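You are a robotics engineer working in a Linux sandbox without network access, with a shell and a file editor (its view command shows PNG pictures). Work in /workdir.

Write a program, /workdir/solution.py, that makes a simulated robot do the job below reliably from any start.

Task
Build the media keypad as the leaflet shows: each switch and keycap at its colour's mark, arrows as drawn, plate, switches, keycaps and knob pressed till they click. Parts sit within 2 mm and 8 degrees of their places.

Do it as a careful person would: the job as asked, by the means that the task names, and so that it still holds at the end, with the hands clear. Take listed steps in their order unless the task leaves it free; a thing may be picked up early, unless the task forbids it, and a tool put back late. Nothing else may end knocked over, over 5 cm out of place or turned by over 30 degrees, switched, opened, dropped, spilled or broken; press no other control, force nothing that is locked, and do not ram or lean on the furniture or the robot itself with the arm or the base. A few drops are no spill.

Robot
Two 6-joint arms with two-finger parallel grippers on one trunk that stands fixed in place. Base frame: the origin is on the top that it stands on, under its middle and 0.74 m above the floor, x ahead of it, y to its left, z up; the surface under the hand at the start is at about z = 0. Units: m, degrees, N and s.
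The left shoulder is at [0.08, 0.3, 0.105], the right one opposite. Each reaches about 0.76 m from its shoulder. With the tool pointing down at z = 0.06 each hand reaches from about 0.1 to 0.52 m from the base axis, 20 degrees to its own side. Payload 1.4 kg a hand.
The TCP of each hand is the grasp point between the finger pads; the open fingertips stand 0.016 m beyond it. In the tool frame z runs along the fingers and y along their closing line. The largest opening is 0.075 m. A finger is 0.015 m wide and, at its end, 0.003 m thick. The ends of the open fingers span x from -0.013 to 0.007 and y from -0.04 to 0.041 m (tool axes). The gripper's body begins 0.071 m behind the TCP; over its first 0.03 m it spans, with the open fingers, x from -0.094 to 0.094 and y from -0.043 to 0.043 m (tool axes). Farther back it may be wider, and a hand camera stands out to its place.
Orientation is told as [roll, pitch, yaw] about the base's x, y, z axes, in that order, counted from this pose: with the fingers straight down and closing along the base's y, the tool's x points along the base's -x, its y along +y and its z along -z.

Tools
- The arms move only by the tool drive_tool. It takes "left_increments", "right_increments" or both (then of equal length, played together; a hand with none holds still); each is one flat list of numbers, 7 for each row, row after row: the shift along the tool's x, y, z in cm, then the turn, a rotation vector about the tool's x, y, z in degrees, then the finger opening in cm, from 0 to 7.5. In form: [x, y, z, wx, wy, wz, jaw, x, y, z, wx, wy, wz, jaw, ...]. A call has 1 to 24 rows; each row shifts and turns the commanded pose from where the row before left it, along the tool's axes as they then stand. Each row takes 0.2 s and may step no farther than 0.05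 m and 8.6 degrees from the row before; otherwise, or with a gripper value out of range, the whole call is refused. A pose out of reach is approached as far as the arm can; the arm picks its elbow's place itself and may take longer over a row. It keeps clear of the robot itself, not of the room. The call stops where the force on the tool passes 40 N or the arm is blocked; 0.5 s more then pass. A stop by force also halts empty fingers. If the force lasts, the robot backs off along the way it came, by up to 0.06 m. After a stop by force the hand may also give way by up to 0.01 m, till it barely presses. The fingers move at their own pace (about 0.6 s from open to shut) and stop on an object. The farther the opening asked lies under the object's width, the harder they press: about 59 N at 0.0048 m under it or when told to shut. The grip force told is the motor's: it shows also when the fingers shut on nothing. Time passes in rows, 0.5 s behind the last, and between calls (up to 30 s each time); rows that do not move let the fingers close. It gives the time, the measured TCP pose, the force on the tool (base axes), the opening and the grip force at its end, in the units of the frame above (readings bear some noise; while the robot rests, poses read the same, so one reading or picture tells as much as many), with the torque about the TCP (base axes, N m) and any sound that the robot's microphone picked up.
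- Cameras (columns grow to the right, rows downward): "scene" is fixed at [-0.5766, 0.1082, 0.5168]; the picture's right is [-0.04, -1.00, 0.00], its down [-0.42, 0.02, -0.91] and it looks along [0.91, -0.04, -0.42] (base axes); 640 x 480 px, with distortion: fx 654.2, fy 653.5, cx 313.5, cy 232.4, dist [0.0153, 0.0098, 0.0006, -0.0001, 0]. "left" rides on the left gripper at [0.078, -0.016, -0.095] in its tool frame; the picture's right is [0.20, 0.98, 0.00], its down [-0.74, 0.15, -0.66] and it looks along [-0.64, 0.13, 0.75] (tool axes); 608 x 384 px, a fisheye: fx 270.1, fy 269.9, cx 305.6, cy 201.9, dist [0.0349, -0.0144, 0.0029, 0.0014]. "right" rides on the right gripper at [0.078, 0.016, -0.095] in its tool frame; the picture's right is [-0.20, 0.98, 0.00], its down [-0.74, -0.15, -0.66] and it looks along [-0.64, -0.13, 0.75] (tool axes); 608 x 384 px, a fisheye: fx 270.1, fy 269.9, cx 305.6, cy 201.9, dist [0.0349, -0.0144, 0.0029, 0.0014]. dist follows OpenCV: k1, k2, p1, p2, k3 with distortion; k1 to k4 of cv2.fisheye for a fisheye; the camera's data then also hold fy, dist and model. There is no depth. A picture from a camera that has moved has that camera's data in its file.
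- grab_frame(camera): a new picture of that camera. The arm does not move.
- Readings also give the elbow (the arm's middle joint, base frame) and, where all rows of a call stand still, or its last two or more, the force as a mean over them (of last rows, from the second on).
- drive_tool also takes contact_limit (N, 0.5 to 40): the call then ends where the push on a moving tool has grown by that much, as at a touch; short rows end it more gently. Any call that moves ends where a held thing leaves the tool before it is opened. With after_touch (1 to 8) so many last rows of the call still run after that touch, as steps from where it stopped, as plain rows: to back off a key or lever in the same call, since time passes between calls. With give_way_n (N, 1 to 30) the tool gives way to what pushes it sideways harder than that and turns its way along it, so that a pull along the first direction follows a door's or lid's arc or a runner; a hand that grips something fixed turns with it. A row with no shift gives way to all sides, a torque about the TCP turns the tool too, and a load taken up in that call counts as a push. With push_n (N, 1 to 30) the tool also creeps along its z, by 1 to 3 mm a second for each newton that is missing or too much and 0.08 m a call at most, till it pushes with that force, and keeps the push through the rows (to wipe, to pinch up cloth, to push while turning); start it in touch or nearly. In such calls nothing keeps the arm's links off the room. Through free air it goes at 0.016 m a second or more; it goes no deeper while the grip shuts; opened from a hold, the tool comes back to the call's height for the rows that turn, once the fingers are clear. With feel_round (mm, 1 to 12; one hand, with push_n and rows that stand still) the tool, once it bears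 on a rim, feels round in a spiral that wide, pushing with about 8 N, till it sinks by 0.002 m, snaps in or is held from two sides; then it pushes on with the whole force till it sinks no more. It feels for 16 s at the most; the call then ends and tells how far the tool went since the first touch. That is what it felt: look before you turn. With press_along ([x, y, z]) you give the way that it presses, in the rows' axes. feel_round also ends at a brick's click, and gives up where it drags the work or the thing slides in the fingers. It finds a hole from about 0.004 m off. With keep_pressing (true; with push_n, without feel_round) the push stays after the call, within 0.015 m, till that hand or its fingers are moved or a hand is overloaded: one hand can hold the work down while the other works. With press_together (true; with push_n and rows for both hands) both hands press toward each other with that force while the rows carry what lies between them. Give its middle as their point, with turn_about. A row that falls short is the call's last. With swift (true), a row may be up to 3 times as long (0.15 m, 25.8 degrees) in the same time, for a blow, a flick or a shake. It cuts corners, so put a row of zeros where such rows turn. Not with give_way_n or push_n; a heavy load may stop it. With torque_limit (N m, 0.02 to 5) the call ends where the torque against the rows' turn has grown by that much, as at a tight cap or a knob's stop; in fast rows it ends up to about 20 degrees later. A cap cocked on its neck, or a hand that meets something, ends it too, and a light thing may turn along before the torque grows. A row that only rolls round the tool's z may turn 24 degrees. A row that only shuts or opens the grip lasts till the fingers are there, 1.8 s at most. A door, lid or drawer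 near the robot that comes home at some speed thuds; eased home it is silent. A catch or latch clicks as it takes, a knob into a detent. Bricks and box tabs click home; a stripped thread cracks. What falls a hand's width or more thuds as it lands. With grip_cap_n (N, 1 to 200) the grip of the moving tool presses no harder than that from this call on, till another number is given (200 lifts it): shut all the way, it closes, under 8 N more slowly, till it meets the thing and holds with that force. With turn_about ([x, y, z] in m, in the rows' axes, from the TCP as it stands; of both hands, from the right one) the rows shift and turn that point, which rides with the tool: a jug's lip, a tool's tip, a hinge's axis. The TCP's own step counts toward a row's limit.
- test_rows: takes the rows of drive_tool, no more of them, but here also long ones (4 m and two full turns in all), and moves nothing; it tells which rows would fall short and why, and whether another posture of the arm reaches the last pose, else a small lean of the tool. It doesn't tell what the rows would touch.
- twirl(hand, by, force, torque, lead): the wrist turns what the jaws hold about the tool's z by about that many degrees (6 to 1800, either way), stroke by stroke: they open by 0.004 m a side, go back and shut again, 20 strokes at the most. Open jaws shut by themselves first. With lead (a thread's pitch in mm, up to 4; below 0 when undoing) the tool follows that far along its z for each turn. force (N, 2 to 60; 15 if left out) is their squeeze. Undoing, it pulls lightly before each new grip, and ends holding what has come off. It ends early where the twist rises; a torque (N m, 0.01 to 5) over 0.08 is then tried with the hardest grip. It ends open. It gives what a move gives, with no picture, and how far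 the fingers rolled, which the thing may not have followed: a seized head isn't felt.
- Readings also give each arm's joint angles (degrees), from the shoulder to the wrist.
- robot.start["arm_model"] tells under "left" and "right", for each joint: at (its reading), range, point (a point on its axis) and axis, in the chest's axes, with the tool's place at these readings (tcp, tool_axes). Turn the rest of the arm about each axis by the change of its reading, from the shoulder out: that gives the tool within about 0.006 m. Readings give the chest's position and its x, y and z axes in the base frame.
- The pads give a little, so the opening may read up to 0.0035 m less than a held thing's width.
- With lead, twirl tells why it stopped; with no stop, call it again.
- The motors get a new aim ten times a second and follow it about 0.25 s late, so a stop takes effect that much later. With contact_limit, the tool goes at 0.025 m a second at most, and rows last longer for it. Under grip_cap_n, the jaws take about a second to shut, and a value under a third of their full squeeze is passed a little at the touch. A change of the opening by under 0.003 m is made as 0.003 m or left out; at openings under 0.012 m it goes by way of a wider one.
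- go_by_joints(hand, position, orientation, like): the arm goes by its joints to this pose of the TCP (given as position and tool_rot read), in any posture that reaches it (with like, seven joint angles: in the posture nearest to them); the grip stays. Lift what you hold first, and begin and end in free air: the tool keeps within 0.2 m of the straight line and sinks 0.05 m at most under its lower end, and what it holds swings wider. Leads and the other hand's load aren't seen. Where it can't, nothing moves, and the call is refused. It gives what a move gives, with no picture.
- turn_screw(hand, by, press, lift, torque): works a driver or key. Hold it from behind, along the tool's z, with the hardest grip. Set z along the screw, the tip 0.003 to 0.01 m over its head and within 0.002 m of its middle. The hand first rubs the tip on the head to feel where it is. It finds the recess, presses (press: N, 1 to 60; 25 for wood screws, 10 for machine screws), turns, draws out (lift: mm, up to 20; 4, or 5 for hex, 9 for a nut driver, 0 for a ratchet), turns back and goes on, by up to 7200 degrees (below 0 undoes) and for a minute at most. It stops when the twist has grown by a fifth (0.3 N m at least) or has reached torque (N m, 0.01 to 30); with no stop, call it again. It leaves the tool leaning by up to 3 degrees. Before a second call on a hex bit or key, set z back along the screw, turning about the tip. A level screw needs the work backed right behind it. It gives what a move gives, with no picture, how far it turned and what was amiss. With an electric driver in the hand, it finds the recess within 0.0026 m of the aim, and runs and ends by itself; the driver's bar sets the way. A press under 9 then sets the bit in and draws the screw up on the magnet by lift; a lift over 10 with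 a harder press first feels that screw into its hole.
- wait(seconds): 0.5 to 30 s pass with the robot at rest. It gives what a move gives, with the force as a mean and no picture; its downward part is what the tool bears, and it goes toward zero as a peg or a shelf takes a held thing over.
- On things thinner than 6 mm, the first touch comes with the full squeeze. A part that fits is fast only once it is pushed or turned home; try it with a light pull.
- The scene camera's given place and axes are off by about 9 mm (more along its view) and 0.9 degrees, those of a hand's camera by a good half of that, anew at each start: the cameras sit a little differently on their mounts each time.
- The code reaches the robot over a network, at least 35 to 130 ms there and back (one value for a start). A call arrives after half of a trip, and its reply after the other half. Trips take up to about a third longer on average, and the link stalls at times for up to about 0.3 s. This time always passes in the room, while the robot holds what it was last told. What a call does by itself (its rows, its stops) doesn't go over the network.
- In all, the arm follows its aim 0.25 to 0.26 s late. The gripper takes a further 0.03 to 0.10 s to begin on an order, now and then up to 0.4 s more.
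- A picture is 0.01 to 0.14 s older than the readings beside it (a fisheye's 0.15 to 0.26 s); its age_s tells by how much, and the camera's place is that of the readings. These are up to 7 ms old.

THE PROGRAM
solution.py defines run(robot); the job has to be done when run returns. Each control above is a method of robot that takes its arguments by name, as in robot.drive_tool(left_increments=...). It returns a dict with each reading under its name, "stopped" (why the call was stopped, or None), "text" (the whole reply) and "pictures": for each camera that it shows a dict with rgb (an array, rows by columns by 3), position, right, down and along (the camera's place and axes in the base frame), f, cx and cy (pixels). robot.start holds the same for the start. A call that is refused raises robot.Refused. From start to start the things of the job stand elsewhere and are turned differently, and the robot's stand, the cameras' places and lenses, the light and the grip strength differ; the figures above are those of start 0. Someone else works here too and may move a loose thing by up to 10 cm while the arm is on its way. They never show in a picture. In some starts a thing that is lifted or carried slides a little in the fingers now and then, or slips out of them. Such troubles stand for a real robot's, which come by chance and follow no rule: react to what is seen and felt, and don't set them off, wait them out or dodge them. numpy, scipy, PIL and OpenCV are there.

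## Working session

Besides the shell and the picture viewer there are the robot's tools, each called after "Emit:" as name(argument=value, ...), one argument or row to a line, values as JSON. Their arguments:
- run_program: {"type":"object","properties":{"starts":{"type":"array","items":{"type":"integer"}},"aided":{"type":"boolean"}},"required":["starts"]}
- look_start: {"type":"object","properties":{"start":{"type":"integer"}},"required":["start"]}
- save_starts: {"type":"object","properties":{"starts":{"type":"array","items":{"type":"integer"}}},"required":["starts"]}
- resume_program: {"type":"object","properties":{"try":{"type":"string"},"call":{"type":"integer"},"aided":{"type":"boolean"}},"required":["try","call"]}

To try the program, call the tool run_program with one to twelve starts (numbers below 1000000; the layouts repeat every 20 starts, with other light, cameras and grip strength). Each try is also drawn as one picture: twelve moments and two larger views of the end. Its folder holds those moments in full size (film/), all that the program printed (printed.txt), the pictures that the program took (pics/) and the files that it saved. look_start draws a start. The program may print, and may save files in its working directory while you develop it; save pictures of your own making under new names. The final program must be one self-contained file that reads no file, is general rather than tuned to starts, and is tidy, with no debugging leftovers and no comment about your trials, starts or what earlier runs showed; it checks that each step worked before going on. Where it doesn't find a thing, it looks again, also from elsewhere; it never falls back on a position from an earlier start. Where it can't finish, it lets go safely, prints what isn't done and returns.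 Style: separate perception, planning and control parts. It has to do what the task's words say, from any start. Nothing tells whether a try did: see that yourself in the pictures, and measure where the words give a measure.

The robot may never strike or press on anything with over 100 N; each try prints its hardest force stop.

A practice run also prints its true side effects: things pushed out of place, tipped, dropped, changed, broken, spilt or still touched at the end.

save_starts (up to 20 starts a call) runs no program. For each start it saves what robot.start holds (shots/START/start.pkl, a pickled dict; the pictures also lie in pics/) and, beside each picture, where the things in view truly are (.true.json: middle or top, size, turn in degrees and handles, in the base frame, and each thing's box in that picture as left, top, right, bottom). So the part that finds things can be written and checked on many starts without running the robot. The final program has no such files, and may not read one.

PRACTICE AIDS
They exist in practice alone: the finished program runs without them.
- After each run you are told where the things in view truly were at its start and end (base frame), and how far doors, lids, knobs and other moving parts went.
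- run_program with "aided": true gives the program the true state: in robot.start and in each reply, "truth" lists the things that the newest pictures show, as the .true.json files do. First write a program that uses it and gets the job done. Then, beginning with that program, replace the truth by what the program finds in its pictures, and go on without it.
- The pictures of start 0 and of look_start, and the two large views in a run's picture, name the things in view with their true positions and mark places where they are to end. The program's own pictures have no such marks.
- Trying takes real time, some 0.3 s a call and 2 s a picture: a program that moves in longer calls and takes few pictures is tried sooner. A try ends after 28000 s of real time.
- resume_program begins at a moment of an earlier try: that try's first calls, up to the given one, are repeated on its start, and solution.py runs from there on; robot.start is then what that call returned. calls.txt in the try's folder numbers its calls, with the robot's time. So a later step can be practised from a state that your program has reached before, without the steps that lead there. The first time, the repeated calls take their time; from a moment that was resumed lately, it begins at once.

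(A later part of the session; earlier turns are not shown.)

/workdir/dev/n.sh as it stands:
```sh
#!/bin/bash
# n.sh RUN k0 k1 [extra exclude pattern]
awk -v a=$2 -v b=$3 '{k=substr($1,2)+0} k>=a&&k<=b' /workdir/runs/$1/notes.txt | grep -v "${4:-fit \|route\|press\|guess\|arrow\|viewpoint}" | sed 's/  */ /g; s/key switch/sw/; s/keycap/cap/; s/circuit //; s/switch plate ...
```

```bash
cd /workdir; dev/n.sh 019_start56 735 780 "fit \|press\|guess\|arrow"; python - <<'E'
import pickle
r=pickle.load(open('runs/019_start56/rec.pkl','rb'))
print(type(r), r.keys() if isinstance(r,dict) else len(r))
E
cat dev/hooks.py | head -60
```

```text
[735 872] TRY green cap [0. 0.] True [-0.6 -0.4 -0.7 0.1 -0.9 0.2] F [-0.7 -0.4 1.1]
[737 874] TEXT None heard: snap
[743 880] SEATED green cap (True, True) [-0.2 -0.3 -2.1 0.7 0.5 0.2] [261. 161. 34.] yaw 107 tilt 0
[743 880] leg blue cap right cost 30.18 4.33 tilt 45.0 to [300. 0. 0.] STOPOVER
[743 880] route left [ 0. -20. 115. 82. 90. 0.] worst 0.8 ends [0.01 0.8 ] bend [0. 0. 0. 0. 0. 0.]
[745 885] route right [130.81 -29.03 146.75 26.55 120.16 41.39] worst 1.19 ends [0.11 0. ] bend [ 2.37 -4.82 8.96 1.44 -0.33 9.38]
[748 890] HITCH the blue cap does not lie as it did
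[748 890] viewpoint [-49.99 -68.19 10. ] right 0.1
[748 890] route right [129.68 0.97 114.02 62.17 88.84 -80.6 ] worst 0.92 ends [0. 0.1] bend [0. 0. 0. 0. 0. 0.]
[751 897] FOUND blue cap [-108.2 -30.5 3.2] yaw -12 tilt 2 | true [-109. -30. 6.] yaw -13 tilt 0
[751 897] leg blue cap right cost 22.85 1.0 tilt 15.0 to [180. 70. 0.] STOPOVER
[751 897] route right [131.53 31.35 80.61 78.85 97.77 -36.1 ] worst 0.39 ends [0. 0.39] bend [ 12.25 -16.75 7.28 0.5 11.16 -15.92]
[762 910] GRIP blue cap 16.9 [-0.1 0.47 0.35]
[765 912] HELD blue cap 16.9 [0.4 0. 0. 0.2 0.6 0.6]
[765 912] leg blue cap right cost 21.7 0.0 tilt 14.42 to [180. 70. 0.] STOPOVER
[765 912] route right [ 85.53 22.66 94.62 59.52 103. -96. ] worst 39.22 ends [39.22 0. ] bend [-33.33 -13.56 -5.18 -10.53 6.19 3.23]
[766 914] TEXT None right hand out of reach, approached as far as the arm can: row 1 (row 1: the arm would meet the robot's body; short by 0.017 m and 2.0 degrees)
[767 915] HITCH the right arm was stopped on its way
[767 915] leg blue cap right cost 21.71 0.0 tilt 14.42 to [250. -70. 0.] STOPOVER
[768 916] route right [46.09 29.47 86.27 76.59 84.81 13.42] worst 39.19 ends [39.19 0. ] bend [-15.4 -9.09 -4.4 -8.26 8.72 27.21]
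[769 917] TEXT None right hand out of reach, approached as far as the arm can: row 1 (row 1: the arm would meet the robot's body; short by 0.017 m and 6.0 degrees)
[770 918] HITCH the right arm was stopped on its way
[770 918] leg blue cap right cost 21.81 0.0 tilt 14.42 to [ 300. -100. 0.] STOPOVER
[771 919] route right [ 44.57 32.75 81.22 78.54 92.61 -17.09] worst 28.96 ends [28.96 0.01] bend [-24.17 -11.19 -5.39 -5.54 1.1 -6.36]
[772 920] TEXT None right hand out of reach, approached as far as the arm can: row 1 (row 1: the arm would meet the robot's body; short by 0.028 m and 5.0 degrees)
[773 921] HITCH the right arm was stopped on its way
[773 921] leg blue cap right cost 22.27 0.0 tilt 14.42 to [220. 100. 0.] STOPOVER
[774 922] route right [ 80.24 29.9 84.01 61.67 102.88 -101.45] worst 25.36 ends [25.36 0. ] bend [-35.76 -17.92 1.58 -17.97 -5.17 -8.73]
[775 923] TEXT None right hand out of reach, approached as far as the arm can: row 1 (row 1: the arm would meet the robot's body; short by 0.029 m and 4.0 degrees)
[776 924] HITCH the right arm was stopped on its way
[776 924] leg blue cap right cost 22.41 0.0 tilt 14.42 to [250. -70. 0.] STOPOVER
[777 925] route right [52.94 30.4 84.68 77.64 90.41 -8.96] worst 27.18 ends [27.18 0. ] bend [-38.74 -7.85 -24.01 -1.84 12.56 4.9 ]
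[778 926] TEXT None right hand out of reach, approached as far as the arm can: row 1 (row 1: the arm would meet the robot's body; short by 0.03 m and 6.0 degrees)
[779 927] HITCH the right arm was stopped on its way
[779 927] leg blue cap right cost 23.63 0.0 tilt 14.42 to [180. 70. 0.] STOPOVER
[780 928] route right [59.1 24.76 92.44 60.97 74.32 87.07] worst 11.29 ends [11.29 0. ] bend [-32.06 -8.18 -23.21 -11.91 14.42 10.33]
<class 'list'> 858
import pickle as _pk, time as _time
np.set_printoptions(suppress=True,linewidth=200,precision=2)
TRUTH={}
class Recorder:
    def __init__(s,robot):
        s.robot=robot; s.start=robot.start; s.Refused=robot.Refused; s.log=[('start',{},s.strip(robot.start))]; s.now=0
        s.offline=getattr(robot,'offline',False) is True
        s.out=None if s.offline else open('notes.txt','w')
        TRUTH.update({t['name']:t for t in robot.start.get('truth') or []})
    def strip(s,d):
        d=dict(d)
        if d.get('pictures'): d['pictures']={c:{**p,'rgb':cv2.imencode('.png',p['rgb'])[1]} for c,p in d['pictures'].items()}
        return d
    def __getattr__(s,name):
        def call(**kw):
            try: d=getattr(s.robot,name)(**kw)
            except s.Refused as e:
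                s.log.append((name,kw,{'refused':str(e)})); note('REFUSED',name,str(e)[:200]); raise
            s.log.append((name,kw,d if s.offline else s.strip(d))); s.now=d.get('time',s.now); return d
        return call
    def save(s):
        if not s.offline: _pk.dump(s.log,open('rec.pkl','wb')); s.out.close()
REC=[None]; QUIET=[0]
def note(*a):
    r=REC[0]
    if r and len(r.log)<=QUIET[0]: return
    print('[%d %.0f]'%(len(r.log)-1,r.now) if r else '',*[round(float(x),2) if isinstance(x,(float,np.floating)) else x for x in a],file=r.out if r else None,flush=True)
SEEN=set()
def note_reply(arm,d):
    extra=[l for l in d['text'].split('\n') if l.strip() and not l.startswith(('time','left_','right_','chest','left joints','right joints','truth','No picture'))]
    extra=[l for l in extra if not('so far' in l and (l in SEEN or SEEN.add(l)))]
    if extra or d['stopped']: note('TEXT',d['stopped'],' | '.join(extra)[:400])
def note_picture(arm,d):
    TRUTH.update({t['name']:t for t in d.get('truth') or []})
def run(robot):
    import traceback
    REC[0]=r=Recorder(robot); t0=_time.process_time()
    try: main(r)
    except Exception:
        if r.offline: raise
        print(traceback.format_exc()[-1500:])
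    finally: r.save(); print('cpu',round(_time.process_time()-t0),'calls',len(r.log))
FITS=[]
def note_fit(hand,view,part,fit,m,rarity=0):
    r=REC[0]
    if r and r.offline: FITS.append((len(r.log)-1,part.name,view,fit,m))
    note('   fit',part.name,'len %.0f sup %.2f like %.2f m %.1f'%(fit.length,fit.support,getattr(fit,"likeness",0),m),"r%.2f"%rarity if rarity else "")
JOB=[None]; GUESSES=[]
def tr(n):
    t=TRUTH.get(n); return t and '%s yaw %d tilt %d'%(np.round(np.array(t['centre'])*1000),t['yaw'],t.get('tilt',0))
def yaw_of(f): return np.degrees(np.arctan2(f[1,0],f[0,0]))
def note_found(part): note('FOUND',part.name,part.pose[:3,3].round(1),'yaw %.0f tilt %.0f'%(yaw_of(part.pose),tilt(part.pose)),'| true',tr(part.name))
def note_guesses(look,blob,results):
    r=REC[0]
    if r and r.offline: GUESSES.append((len(r.log)-1,look,blob,results))
    note('   guess',blob and '%s %s a%.0f d%.0f'%(blob.tone,blob.at(8)[:2].round(),blob.area,blob.distance),*['%s %.2f s%.2f y%.0f t%.0f;'%(p.name.split()[-1],f,ft.support,yaw_of(look.camera@ft.pose),tilt(look.camera@ft.pose)) for f,p,ft in results[:4]])
def tw(t): return np.r_[t[:3],t[3:]/DEG].round(1)
def note_held(leg,part): note('HELD',part.name,leg.arm.opening,tw(twist_between(inverse(leg.grasp),part.frame)))
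def note_try(job,leg,part,offset,entered): note('TRY',part.name,offset.round(1),entered,tw(twist_between(leg.seat,inverse(job.keypad.pose)@part.pose)),'F',leg.arm.force)
def note_seated(part,seen,miss): note('SEATED',part.name,seen,tw(miss),tr(part.name))
```

```bash
cd /workdir; cat runs/019_start48/printed.txt | uniq -c | head -30; grep -n "HITCH" runs/019_start48/notes.txt | head -3; grep -h "TEXT" runs/019_*/notes.txt | grep -v "heard: snap$" | sed 's/^\[[0-9 ]*\] //; s/[0-9.]\+/N/g' | cut -c1-200 | sort | uniq -c | sort -rn | head -20
```

```text
      1 Trying again: the circuit board does not lie as it did.
      1 Trying again: the place is out of reach.
     11 Trying again: the right arm was stopped on its way.
      1 Trying again: the red keycap does not lie as it did.
      1 Trying again: the red keycap has turned in the fingers.
      1 The keypad is built.
      1 cpu 73 calls 645
60:[38 72] HITCH the circuit board does not lie as it did
117:[101 152] HITCH the place is out of reach
375:[358 460] HITCH the right arm was stopped on its way
     42 TEXT None right hand out of reach, approached as far as the arm can: row N (row N: the arm would meet the robot's body; short by N m and N degrees)
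      3 TEXT stopped in row N (left hand): the held thing left the tool; the commanded pose is now the measured one stopped in row N (left hand): the held thing left the tool; the commanded pose is now the me
      3 TEXT None left hand out of reach, approached as far as the arm can: row N (row N: the arm would meet the robot's body; short by N m and N degrees)
```

```bash
cd /workdir; dev/n.sh 019_start48 90 104 "fit \|press\|guess\|arrow"; echo; dev/n.sh 019_start48 335 400 "fit \|press\|guess\|arrow"; echo; grep -n "left hand out of reach" runs/019_*/notes.txt | cut -c1-200
```

```text
[98 150] GRIP plate 50.9 [0.05 0.26 0.41]
[101 152] HELD plate 50.9 [ 0. -0.1 0.3 0.2 -0.4 -0.2]
[101 152] leg plate left cost 14.58 0.0 tilt 29.6 to [ 337.5 -116.57 16.9 ] SEAT
[101 152] HITCH the place is out of reach
[101 152] leg plate left cost 19.95 0.0 tilt 29.6 to [250. -40. 0.1] STOPOVER
[101 152] route left [ 68.72 18.17 98.42 49.13 117. 68.59] worst 2.32 ends [0. 0.] bend [ 7.7 1.4 -9.1 17.13 0.12 3.35]

[335 432] HELD purple sw 13.3 [-0.6 0.2 -0.1 -0.7 -0.5 -0.3]
[335 432] leg purple sw right cost 0.89 0.0 tilt 0.81 to [ 363.6 -108.37 14.32] SEAT
[335 432] route right [30.48 32.38 73.56 76.99 91.98 17.11] worst 0.0 ends [0. 0.] bend [0. 0. 0. 0. 0. 0.]
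[347 445] TRY purple sw [0. 0.] True [-1.1 0. 1.2 -0.2 1.4 0.1] F [-0.2 -0.9 3.1]
[349 447] TEXT None heard: snap
[355 453] SEATED purple sw (True, True) [-0.2 0.1 0.8 0.3 -0.3 0.1] [ 365. -107. 23.] yaw -76 tilt 0
[355 453] leg red cap right cost 67.63 55.85 tilt 45.0 to [ 275. -132.73 30.4 ] SEAT
[356 455] route right [ 80.66 -39.16 147.68 82.32 132.55 109.77] worst 51.64 ends [ 0. 51.64] bend [ 1.65 0.43 -8. -4.5 -0.33 2.83]
[357 459] TEXT None right hand out of reach, approached as far as the arm can: row 16 (row 16: the arm would meet the robot's body; short by 0.016 m and 2.0 degrees)
[358 460] HITCH the right arm was stopped on its way
[358 460] leg red cap right cost 74.63 62.85 tilt 45.0 to [ 275. -132.73 30.4 ] SEAT
[359 462] route right [ 80.66 -39.16 147.68 82.32 132.55 109.77] worst 51.64 ends [ 0.02 51.64] bend [ -0.95 -1.98 -13.13 -8.12 -2.43 -2.63]
[360 466] TEXT None right hand out of reach, approached as far as the arm can: row 12 (row 12: the arm would meet the robot's body; short by 0.021 m and 5.0 degrees)
[361 466] HITCH the right arm was stopped on its way
[361 466] leg red cap right cost 81.63 69.85 tilt 45.0 to [ 275. -132.73 30.4 ] SEAT
[362 468] route right [ 80.66 -39.16 147.68 82.32 132.55 109.77] worst 51.64 ends [ 1.19 51.64] bend [ -0.83 4.37 -10.87 -5.55 2.3 -7.59]
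[363 471] TEXT None right hand out of reach, approached as far as the arm can: row 9 (row 9: the arm would meet the robot's body; short by 0.019 m and 3.0 degrees)
[364 472] HITCH the right arm was stopped on its way
[364 472] leg red cap right cost 88.63 76.85 tilt 45.0 to [ 275. -132.73 30.4 ] SEAT
[365 474] route right [ 80.66 -39.16 147.68 82.32 132.55 109.77] worst 51.64 ends [ 0.11 51.64] bend [ -1.49 1.95 -13.69 -6.72 -0.42 -8.37]
[366 477] TEXT None right hand out of reach, approached as far as the arm can: row 9 (row 9: the arm would meet the robot's body; short by 0.017 m and 3.0 degrees)
[367 477] HITCH the right arm was stopped on its way
[367 477] leg red cap right cost 95.63 83.85 tilt 45.0 to [ 275. -132.73 30.4 ] SEAT
[368 480] route right [ 80.66 -39.16 147.68 82.32 132.55 109.77] worst 51.64 ends [ 0.07 51.64] bend [ 6.95 -2.13 -12.12 -9.3 3.84 -3.58]
[369 483] TEXT None right hand out of reach, approached as far as the arm can: row 11 (row 11: the arm would meet the robot's body; short by 0.02 m and 5.0 degrees)
[370 483] HITCH the right arm was stopped on its way
[370 483] leg red cap right cost 102.63 90.85 tilt 45.0 to [ 275. -132.73 30.4 ] SEAT
[371 486] route right [ 80.66 -39.16 147.68 82.32 132.55 109.77] worst 51.64 ends [ 0.06 51.64] bend [ 1.8 -5.86 -11.83 -9.68 4.04 -5.88]
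[372 489] TEXT None right hand out of reach, approached as far as the arm can: row 12 (row 12: the arm would meet the robot's body; short by 0.025 m and 6.0 degrees)
[373 490] HITCH the right arm was stopped on its way
[373 490] leg red cap right cost 109.63 97.85 tilt 45.0 to [ 275. -132.73 30.4 ] SEAT
[374 492] route right [ 80.66 -39.16 147.68 82.32 132.55 109.77] worst 51.64 ends [ 0.03 51.64] bend [ -5.01 -3.81 -14.66 -4.97 8.12 -10.38]
[375 495] TEXT None right hand out of reach, approached as far as the arm can: row 10 (row 10: the arm would meet the robot's body; short by 0.019 m and 3.0 degrees)
[376 496] HITCH the right arm was stopped on its way
[376 496] leg red cap right cost 116.63 104.85 tilt 45.0 to [ 275. -132.73 30.4 ] SEAT
[377 498] route right [ 80.66 -39.16 147.68 82.32 132.55 109.77] worst 51.64 ends [ 0.52 51.64] bend [ 1.45 3.36 -7.71 -9.06 3.87 -1.67]
[378 500] TEXT None right hand out of reach, approached as far as the arm can: row 9 (row 9: the arm would meet the robot's body; short by 0.019 m and 3.0 degrees)
[379 501] HITCH the right arm was stopped on its way
[379 501] leg red cap right cost 123.63 111.85 tilt 45.0 to [ 275. -132.73 30.4 ] SEAT
[380 503] route right [ 80.66 -39.16 147.68 82.32 132.55 109.77] worst 51.64 ends [ 0.41 51.64] bend [ 3.03 -0.4 -10.25 -7.28 4.17 -10.91]
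[381 506] TEXT None right hand out of reach, approached as far as the arm can: row 9 (row 9: the arm would meet the robot's body; short by 0.021 m and 4.0 degrees)
[382 507] HITCH the right arm was stopped on its way
[382 507] leg red cap right cost 130.63 118.85 tilt 45.0 to [ 275. -132.73 30.4 ] SEAT
[383 509] route right [ 80.66 -39.16 147.68 82.32 132.55 109.77] worst 51.64 ends [ 0.11 51.64] bend [ 2.99 -2.46 -14.52 -6.51 0.26 -5.27]
[384 512] TEXT None right hand out of reach, approached as far as the arm can: row 12 (row 12: the arm would meet the robot's body; short by 0.022 m and 5.0 degrees)
[385 513] HITCH the right arm was stopped on its way
[385 513] leg red cap right cost 137.63 125.85 tilt 45.0 to [ 275. -132.73 30.4 ] SEAT
[386 515] route right [ 80.66 -39.16 147.68 82.32 132.55 109.77] worst 51.64 ends [ 0.26 51.64] bend [ -1.45 0.61 -12.83 -6.4 0.45 -10.79]
[387 518] TEXT None right hand out of reach, approached as far as the arm can: row 10 (row 10: the arm would meet the robot's body; short by 0.017 m and 3.0 degrees)
[388 519] HITCH the right arm was stopped on its way
[388 519] leg red cap right cost 141.86 0.07 tilt 90.0 to [300. -50. 8.98] STOPOVER
[389 521] route right [ 14.09 -25.94 139.91 69.28 87.49 38.82] worst 0.02 ends [0.02 0.02] bend [ -5.79 7.04 -16.12 -1.86 6.46 11.42]
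[392 525] FOUND red cap [ 150.6 -230.9 1.4] yaw -20 tilt 3 | true [ 151. -228. 6.] yaw 71 tilt 0
[392 525] HITCH the red cap does not lie as it did
[392 525] leg red cap right cost 9.71 4.46 tilt 30.0 to [ 275.6 -132.18 30.4 ] SEAT
[392 525] route right [ 52.98 10.67 122.92 80.22 99.3 -14.77] worst 0.73 ends [0. 0.73] bend [ 0.52 -4.06 -8.79 -11.86 10.15 19.42]

runs/019_start43/notes.txt:420:[450 513] TEXT None left hand out of reach, approached as far as the arm can: row 1 (row 1: the arm would meet the robot's body; short by 0.004 m and 1.0 degrees)
runs/019_start43/notes.txt:423:[452 514] TEXT None left hand out of reach, approached as far as the arm can: row 1 (row 1: the arm would meet the robot's body; short by 0.004 m and 1.0 degrees)
runs/019_start43/notes.txt:424:[454 517] TEXT None left hand out of reach, approached as far as the arm can: row 1 (row 1: the arm would meet the robot's body; short by 0.011 m and 3.0 degrees)
```

```bash
cd /workdir; cat runs/019_start53/printed.txt | uniq -c | head -30; grep -n "volume knob" runs/019_start53/notes.txt | grep -v "fit \|guess" | cut -c1-200 | head -20; grep -n "HITCH" runs/019_start53/notes.txt
```

```text
      1 Trying again: the hand does not get down to the purple keycap.
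      1 Not finished, since the volume knob is not to be found. Not mounted: volume knob.
      1 cpu 130 calls 1220
118:[126 166] FOUND volume knob [324.7 -45.8  -0.3] yaw -2 tilt 1 | true [328. -45.   8.] yaw 166 tilt 0
681:[844 921] leg volume knob left cost 1.1 0.07 tilt 0.0 to [346.74 156.5   21.88] SEAT
691:[863 944] GRIP volume knob 20.5 [-2.46 -1.11  2.06]
694:[866 946] HELD volume knob 20.5 [-2.7  0.1  1.9 -0.5 -0.4 -0. ]
695:[866 946] leg volume knob left cost 0.68 0.0 tilt 0.61 to [346.95 156.57  21.86] SEAT
715:[887 971] TRY volume knob [0. 0.] False [-4.4  1.7 10.6  1.3  0.8  0.1] F [-1.5  0.5  5.9]
726:[902 987] TRY volume knob [0. 0.] False [-3.9  2.6  7.9  2.6 -1.8 -0.4] F [-1.7  1.2  5.3]
744:[920 1004] TRY volume knob [0.9 0. ] False [-3.6  3.3  8.8  2.4  0.3 -0. ] F [-1.5  0.   5.8]
756:[938 1021] TRY volume knob [0.  0.9] False [-4.4  2.1  9.9  1.7 -0.5  0.1] F [-1.2 -0.1  5.9]
768:[952 1034] SEATED volume knob (False, False) [10.2 11.   1.5  0.5 -3.3  0.1] [346. 148.  39.] yaw 27 tilt 41
544:[584 664] HITCH the hand does not get down to the purple keycap
```

```bash
cd /workdir; cat src/d_belief.py
```

```text
# ======================================================================================
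# Perception: what is believed about the arms and the parts
# ======================================================================================


def tool_pose(position, angles):
    return pose(position, Rotation.from_euler("xyz", angles, degrees=True).as_matrix() @ POINTING_DOWN)


def read_pose(reply, side):
    return tool_pose(np.array(reply[side + "_position"]) * 1000, reply[side + "_tool_rot"])


def read_joints(reply, side, chain):
    """The joint readings, sharpened by the pose reading since both are rounded."""
    joints = np.delete(reply[side + "_joint angles"], 2)
    slopes, trust = chain.slopes(joints), np.linalg.inv(spread(0.06, 0.04))
    miss = twist_between(chain.tool(joints), read_pose(reply, side))
    return joints + np.linalg.solve(slopes.T @ trust @ slopes + np.eye(6) / 0.03 ** 2, slopes.T @ trust @ miss)


class Belief:
    """One Kalman filter over the arms' errors and the parts' poses. Each member owns a block of it."""

    def __init__(self):
        self.members = []
        self.covariance = np.zeros((0, 0))

    def join(self, member, covariance):
        size = len(self.covariance)
        member.block = np.arange(size, size + len(covariance))
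        self.members.append(member)
        self.covariance = np.pad(self.covariance, (0, len(covariance)))
        self.loosen(member.block, covariance)

    def blank(self):
        return np.zeros((6, len(self.covariance)))

    def loosen(self, block, covariance):
        self.covariance[np.ix_(block, block)] += covariance

    def replace(self, block, jacobian, covariance):
        """Makes a block a linear function of the whole state, plus noise."""
        change = np.eye(len(self.covariance))
        change[block] = jacobian
        self.covariance = change @ self.covariance @ change.T
        self.loosen(block, covariance)

    def doubt(self, jacobian):
        return jacobian @ self.covariance @ jacobian.T

    def learn(self, jacobian, information, gradient):
        """Takes in a measurement of jacobian @ state, given as information and information @ miss."""
        gain = self.covariance @ jacobian.T @ np.linalg.inv(np.eye(len(jacobian)) + information @ self.doubt(jacobian))
        change = gain @ gradient
        self.covariance = self.covariance - gain @ information @ jacobian @ self.covariance
        self.covariance = (self.covariance + self.covariance.T) / 2
        for member in self.members:
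            member.correct(change[member.block])


class Hand:
    """Where a hand and its camera truly are, given what the motors read.

    Its state is an offset and a gain for each joint, the play of the swivel, the twist of the
    arm's foot, a wobble for what these leave unexplained near the present posture, and the
    camera's seat on the tool.
    """

    USUAL = np.array([0, 40, 90, 55, 90, 0.0])
    WOBBLE = spread(0.5, 0.15)
    PLAY = 0.15

    def __init__(self, belief, side, start):
        self.belief, self.side, self.chain = belief, side, Chain(side)
        self.joints = read_joints(start, side, self.chain)
        self.opening = start[side + "_grip_width"] * 1000
        self.fingers = fingers_shape(self.opening)
        picture = start["pictures"][side]
        self.view = View(picture)
        self.seat = inverse(read_pose(start, side)) @ camera_pose(picture)
        self.errors = np.r_[0, 0.6, np.zeros(10), self.PLAY, np.zeros(4), -0.6 * DEG, 0]
        self.wobble = np.zeros(6)
        self.slack = 0.0
        joint_doubt = np.diag(np.r_[1, 0.5, 0.5, 2.5, 2, 2.5, np.full(6, 0.004), 0.02] ** 2)
        belief.join(self, block_diag(joint_doubt, spread(40, 0.6), self.WOBBLE, spread(5, 0.35)))
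        self.wobble_block, self.seat_block = self.block[19:25], self.block[25:]
        self._anchor()

    def _anchor(self):
        """However the joints err, the fingertips start out within some millimetres of where they are read."""
        information = np.eye(3) / 3 ** 2
        miss = twist_between(self.pose, self.chain.tool(self.joints))[:3]
        self.belief.learn(self.jacobian()[:3], information, information @ miss)

    def correct(self, change):
        self.errors += change[:19]
        self.wobble += change[19:25]
        self.seat = moved(self.seat, change[25:])

    def read(self, reply):
        before, self.joints = self.joints, read_joints(reply, self.side, self.chain)
        opening = reply[self.side + "_grip_width"] * 1000
        if abs(opening - self.opening) > 0.15:
            self.opening, self.fingers = opening, fingers_shape(opening)
        distance, angle = gap(self.chain.tool(before), self.chain.tool(self.joints))
        if distance > 0.25 or angle > 0.15:
            self.slack = np.clip(self.slack - (self.joints[0] - before[0]) / self.PLAY, -1, 1)
            keep = np.exp(-0.03 - distance / 200 - angle / 60)
            self.wobble *= keep
            fade = self.belief.blank()
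            fade[:, self.wobble_block] = keep * np.eye(6)
            self.belief.replace(self.wobble_block, fade, (1 - keep ** 2) * self.WOBBLE)

    def _foot_error(self, errors):
        return moved(pose(self.chain.foot), errors[13:]) @ pose(-self.chain.foot)

    def _true_pose(self, joints, errors):
        joints = joints + errors[:6] + errors[6:12] * (joints - self.USUAL)
        joints[0] += errors[12] * self.slack
        return moved(self._foot_error(errors) @ self.chain.tool(joints), self.wobble)

    @property
    def pose(self):
        return self._true_pose(self.joints, self.errors)

    @property
    def camera(self):
        return self.pose @ self.seat

    def tools_at(self, joints):
        """Where the tool would truly be at these readings."""
        return self._foot_error(self.errors) @ self.chain.tool(joints + self.errors[:6] + self.errors[6:12] * (joints - self.USUAL))

    def joints_for(self, tools):
        """What the joints should read for the tool to be truly at a pose."""
        joints = self.chain.joints(inverse(self._foot_error(self.errors)) @ tools)
        return self.USUAL + (joints - self.errors[:6] - self.USUAL) / (1 + self.errors[6:12])

    def joints_near(self, tool, point, free=(0, 1, 2, 3, 4, 5)):
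        """The same for a pose close by. With four free joints, only a point's place and the yaw are met."""
        joints, free = self.joints.copy(), list(free)
        rows = [0, 1, 2, 5] if len(free) == 4 else slice(None)
        for _ in range(3):
            miss = twist_between(self._true_pose(joints, self.errors) @ pose(point), tool @ pose(point))
            joints[free] += np.linalg.solve(self.chain.slopes(joints, point)[rows][:, free], miss[rows])
        return joints

    def jacobian(self):
        """The tool's twist per change of the state."""
        here, jacobian = self.pose, self.belief.blank()
        for index, nudge in zip(self.block, 1e-4 * np.eye(19)):
            jacobian[:, index] = twist_between(here, self._true_pose(self.joints, self.errors + nudge)) / 1e-4
        jacobian[:, self.wobble_block] = np.eye(6)
        return jacobian

    def doubt(self):
        """By how many degrees the tool may be turned from where it is believed to point."""
        return np.sqrt(np.diag(self.belief.doubt(self.jacobian()))[3:].mean()) / DEG

    def riding(self, frame, block):
        """Pose and Jacobian in the room of a frame that rides on the tool."""
        tool = self.pose
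        jacobian = carried_twist(tool[:3, :3] @ frame[:3, 3]) @ self.jacobian()
        jacobian[:, block] = twist_axes(tool[:3, :3])
        return tool @ frame, jacobian


def relative(base, other):
    """Pose and Jacobian of one frame in another, from those of both in the room."""
    (base_pose, base_jacobian), (other_pose, other_jacobian) = base, other
    difference = other_jacobian - carried_twist(other_pose[:3, 3] - base_pose[:3, 3]) @ base_jacobian
    return inverse(base_pose) @ other_pose, twist_axes(base_pose[:3, :3].T) @ difference


class Part:
    """A part of the keypad. Its frame is told in the room, or in the tool of the hand that holds it."""

    def __init__(self, belief, design):
        self.belief, self.design, self.name = belief, design, design.name
        self.frame = self.holder = self.pinch = self.last_seen = None
        self.solids = design.solids
        self.points = np.vstack([solid.vertices for solid in self.solids])
        self.radius = np.linalg.norm(self.points, axis=1).max()
        self.large = self.radius > 50
        self.has_arrow = not self.large and len(design.turns) == 1
        self.votes = np.zeros(4)    # for the quarter turns at which its arrow may point
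        self.lenience = 0.0         # how much worse than usual a picture may match it and still be taken for it
        self.tampings = 0
        belief.join(self, np.zeros((6, 6)))

    def correct(self, change):
        if self.frame is not None:
            self.frame = moved(self.frame, change)

    @property
    def pose(self):
        return self.holder.pose @ self.frame if self.holder else self.frame

    def contour(self):
        """A coarse grid of points over the box around it."""
        spans = zip(self.points.min(0), self.points.max(0))
        return np.array(list(itertools.product(*(np.linspace(low, high, int((high - low) / 25) + 2) for low, high in spans))))

    def located(self):
        if self.holder:
            return self.holder.riding(self.frame, self.block)
        jacobian = self.belief.blank()
        jacobian[:, self.block] = np.eye(6)
        return self.frame, jacobian

    def alternatives(self):
        """How it may have moved since it was last seen, the usual first: each a rarity, a frame and a covariance."""
        if not self.holder:
            yield 0, self.frame, np.zeros((6, 6))
            yield 0.13, self.frame, spread((3, 3, 1), (0.5, 0.5, 2) if self.large else (4, 4, 8))
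            if self.large:
                yield 0.22, self.frame, spread((14, 14, 3), (1, 1, 5))
            return
        for rarity, angle in ((0, 0), (0.13, 0), (0.2, -15), (0.2, 15), (0.22, -30), (0.22, 30)):
            frame = shift(*TIP) @ turn(Y, angle) @ shift(*-TIP) @ self.frame
            slide = spread((1.8, 0.3, 1.8), (1.5, 6, 1.5)) if rarity else spread((0.15, 0.03, 0.15), (0.1, 0.5, 0.1))
            pivot = carried_twist(frame[:3, 3] - TIP)
            yield rarity, frame, pivot @ slide @ pivot.T

    def strays(self, frame):
        """Whether a frame in the tool would have the part too far from where it was pinched to be still held."""
        return np.linalg.norm(apply(frame, self.pinch) - TIP) > 5 + self.radius / 8

    def put(self, frame, covariance):
        self.frame, self.holder, self.votes = frame, None, np.zeros(4)
        self.belief.replace(self.block, self.belief.blank(), covariance)

    def vote(self, scores):
        """Turns the frame to where most pictures so far have shown the arrow."""
        self.votes += scores
        best = self.votes.argmax()
        self.frame, self.votes = self.frame @ turn(Z, 90 * best), np.roll(self.votes, -best)
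        if self.holder:
            self.pinch = apply(turn(Z, -90 * best), self.pinch)

    def pass_to(self, hand, covariance):
        """Tells the part in another hand's frame, or in the room's."""
        place = self.located()
        self.frame, jacobian = relative((hand.pose, hand.jacobian()), place) if hand else place
        self.holder = hand
        self.belief.replace(self.block, jacobian, covariance)

    def grip(self, hand, grasp):
        """Passes the part to a hand whose pads have centred it and squared it up."""
        self.pass_to(hand, spread((0.4, 2, 0.4), (2, 2, 4)))
        self.pinch, self.tampings = apply(grasp, TIP), 0
        miss = twist_between(self.frame, inverse(grasp))
        miss[1] = -apply(self.frame, self.pinch)[1]
        jacobian = self.belief.blank()
        jacobian[:, self.block] = np.eye(6)
        jacobian[1, self.block] = carried_twist(self.frame[:3, :3] @ self.pinch)[1]
        information = np.diag([0, 1 / 0.3, 0, 1 / (1.5 * DEG), 0, 1 / DEG]) ** 2
        self.belief.learn(jacobian, information, information @ miss)

    def loosen(self, shifts, turns):
        self.belief.loosen(self.block, spread(shifts, turns))

    def forget(self):
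        self.last_seen, self.frame, self.holder = self.pose[:3, 3], None, None

    def take_on(self, part, frame):
        """Makes a mounted part a piece of this one. A large part covers what lies below, except the pins."""
        if part.large:
            self.solids = [solid.placed(np.eye(4), solid.step if solid.tone == "brass" else None) for solid in self.solids]
        self.solids = self.solids + [solid.placed(frame, solid.step) for solid in part.solids]
```

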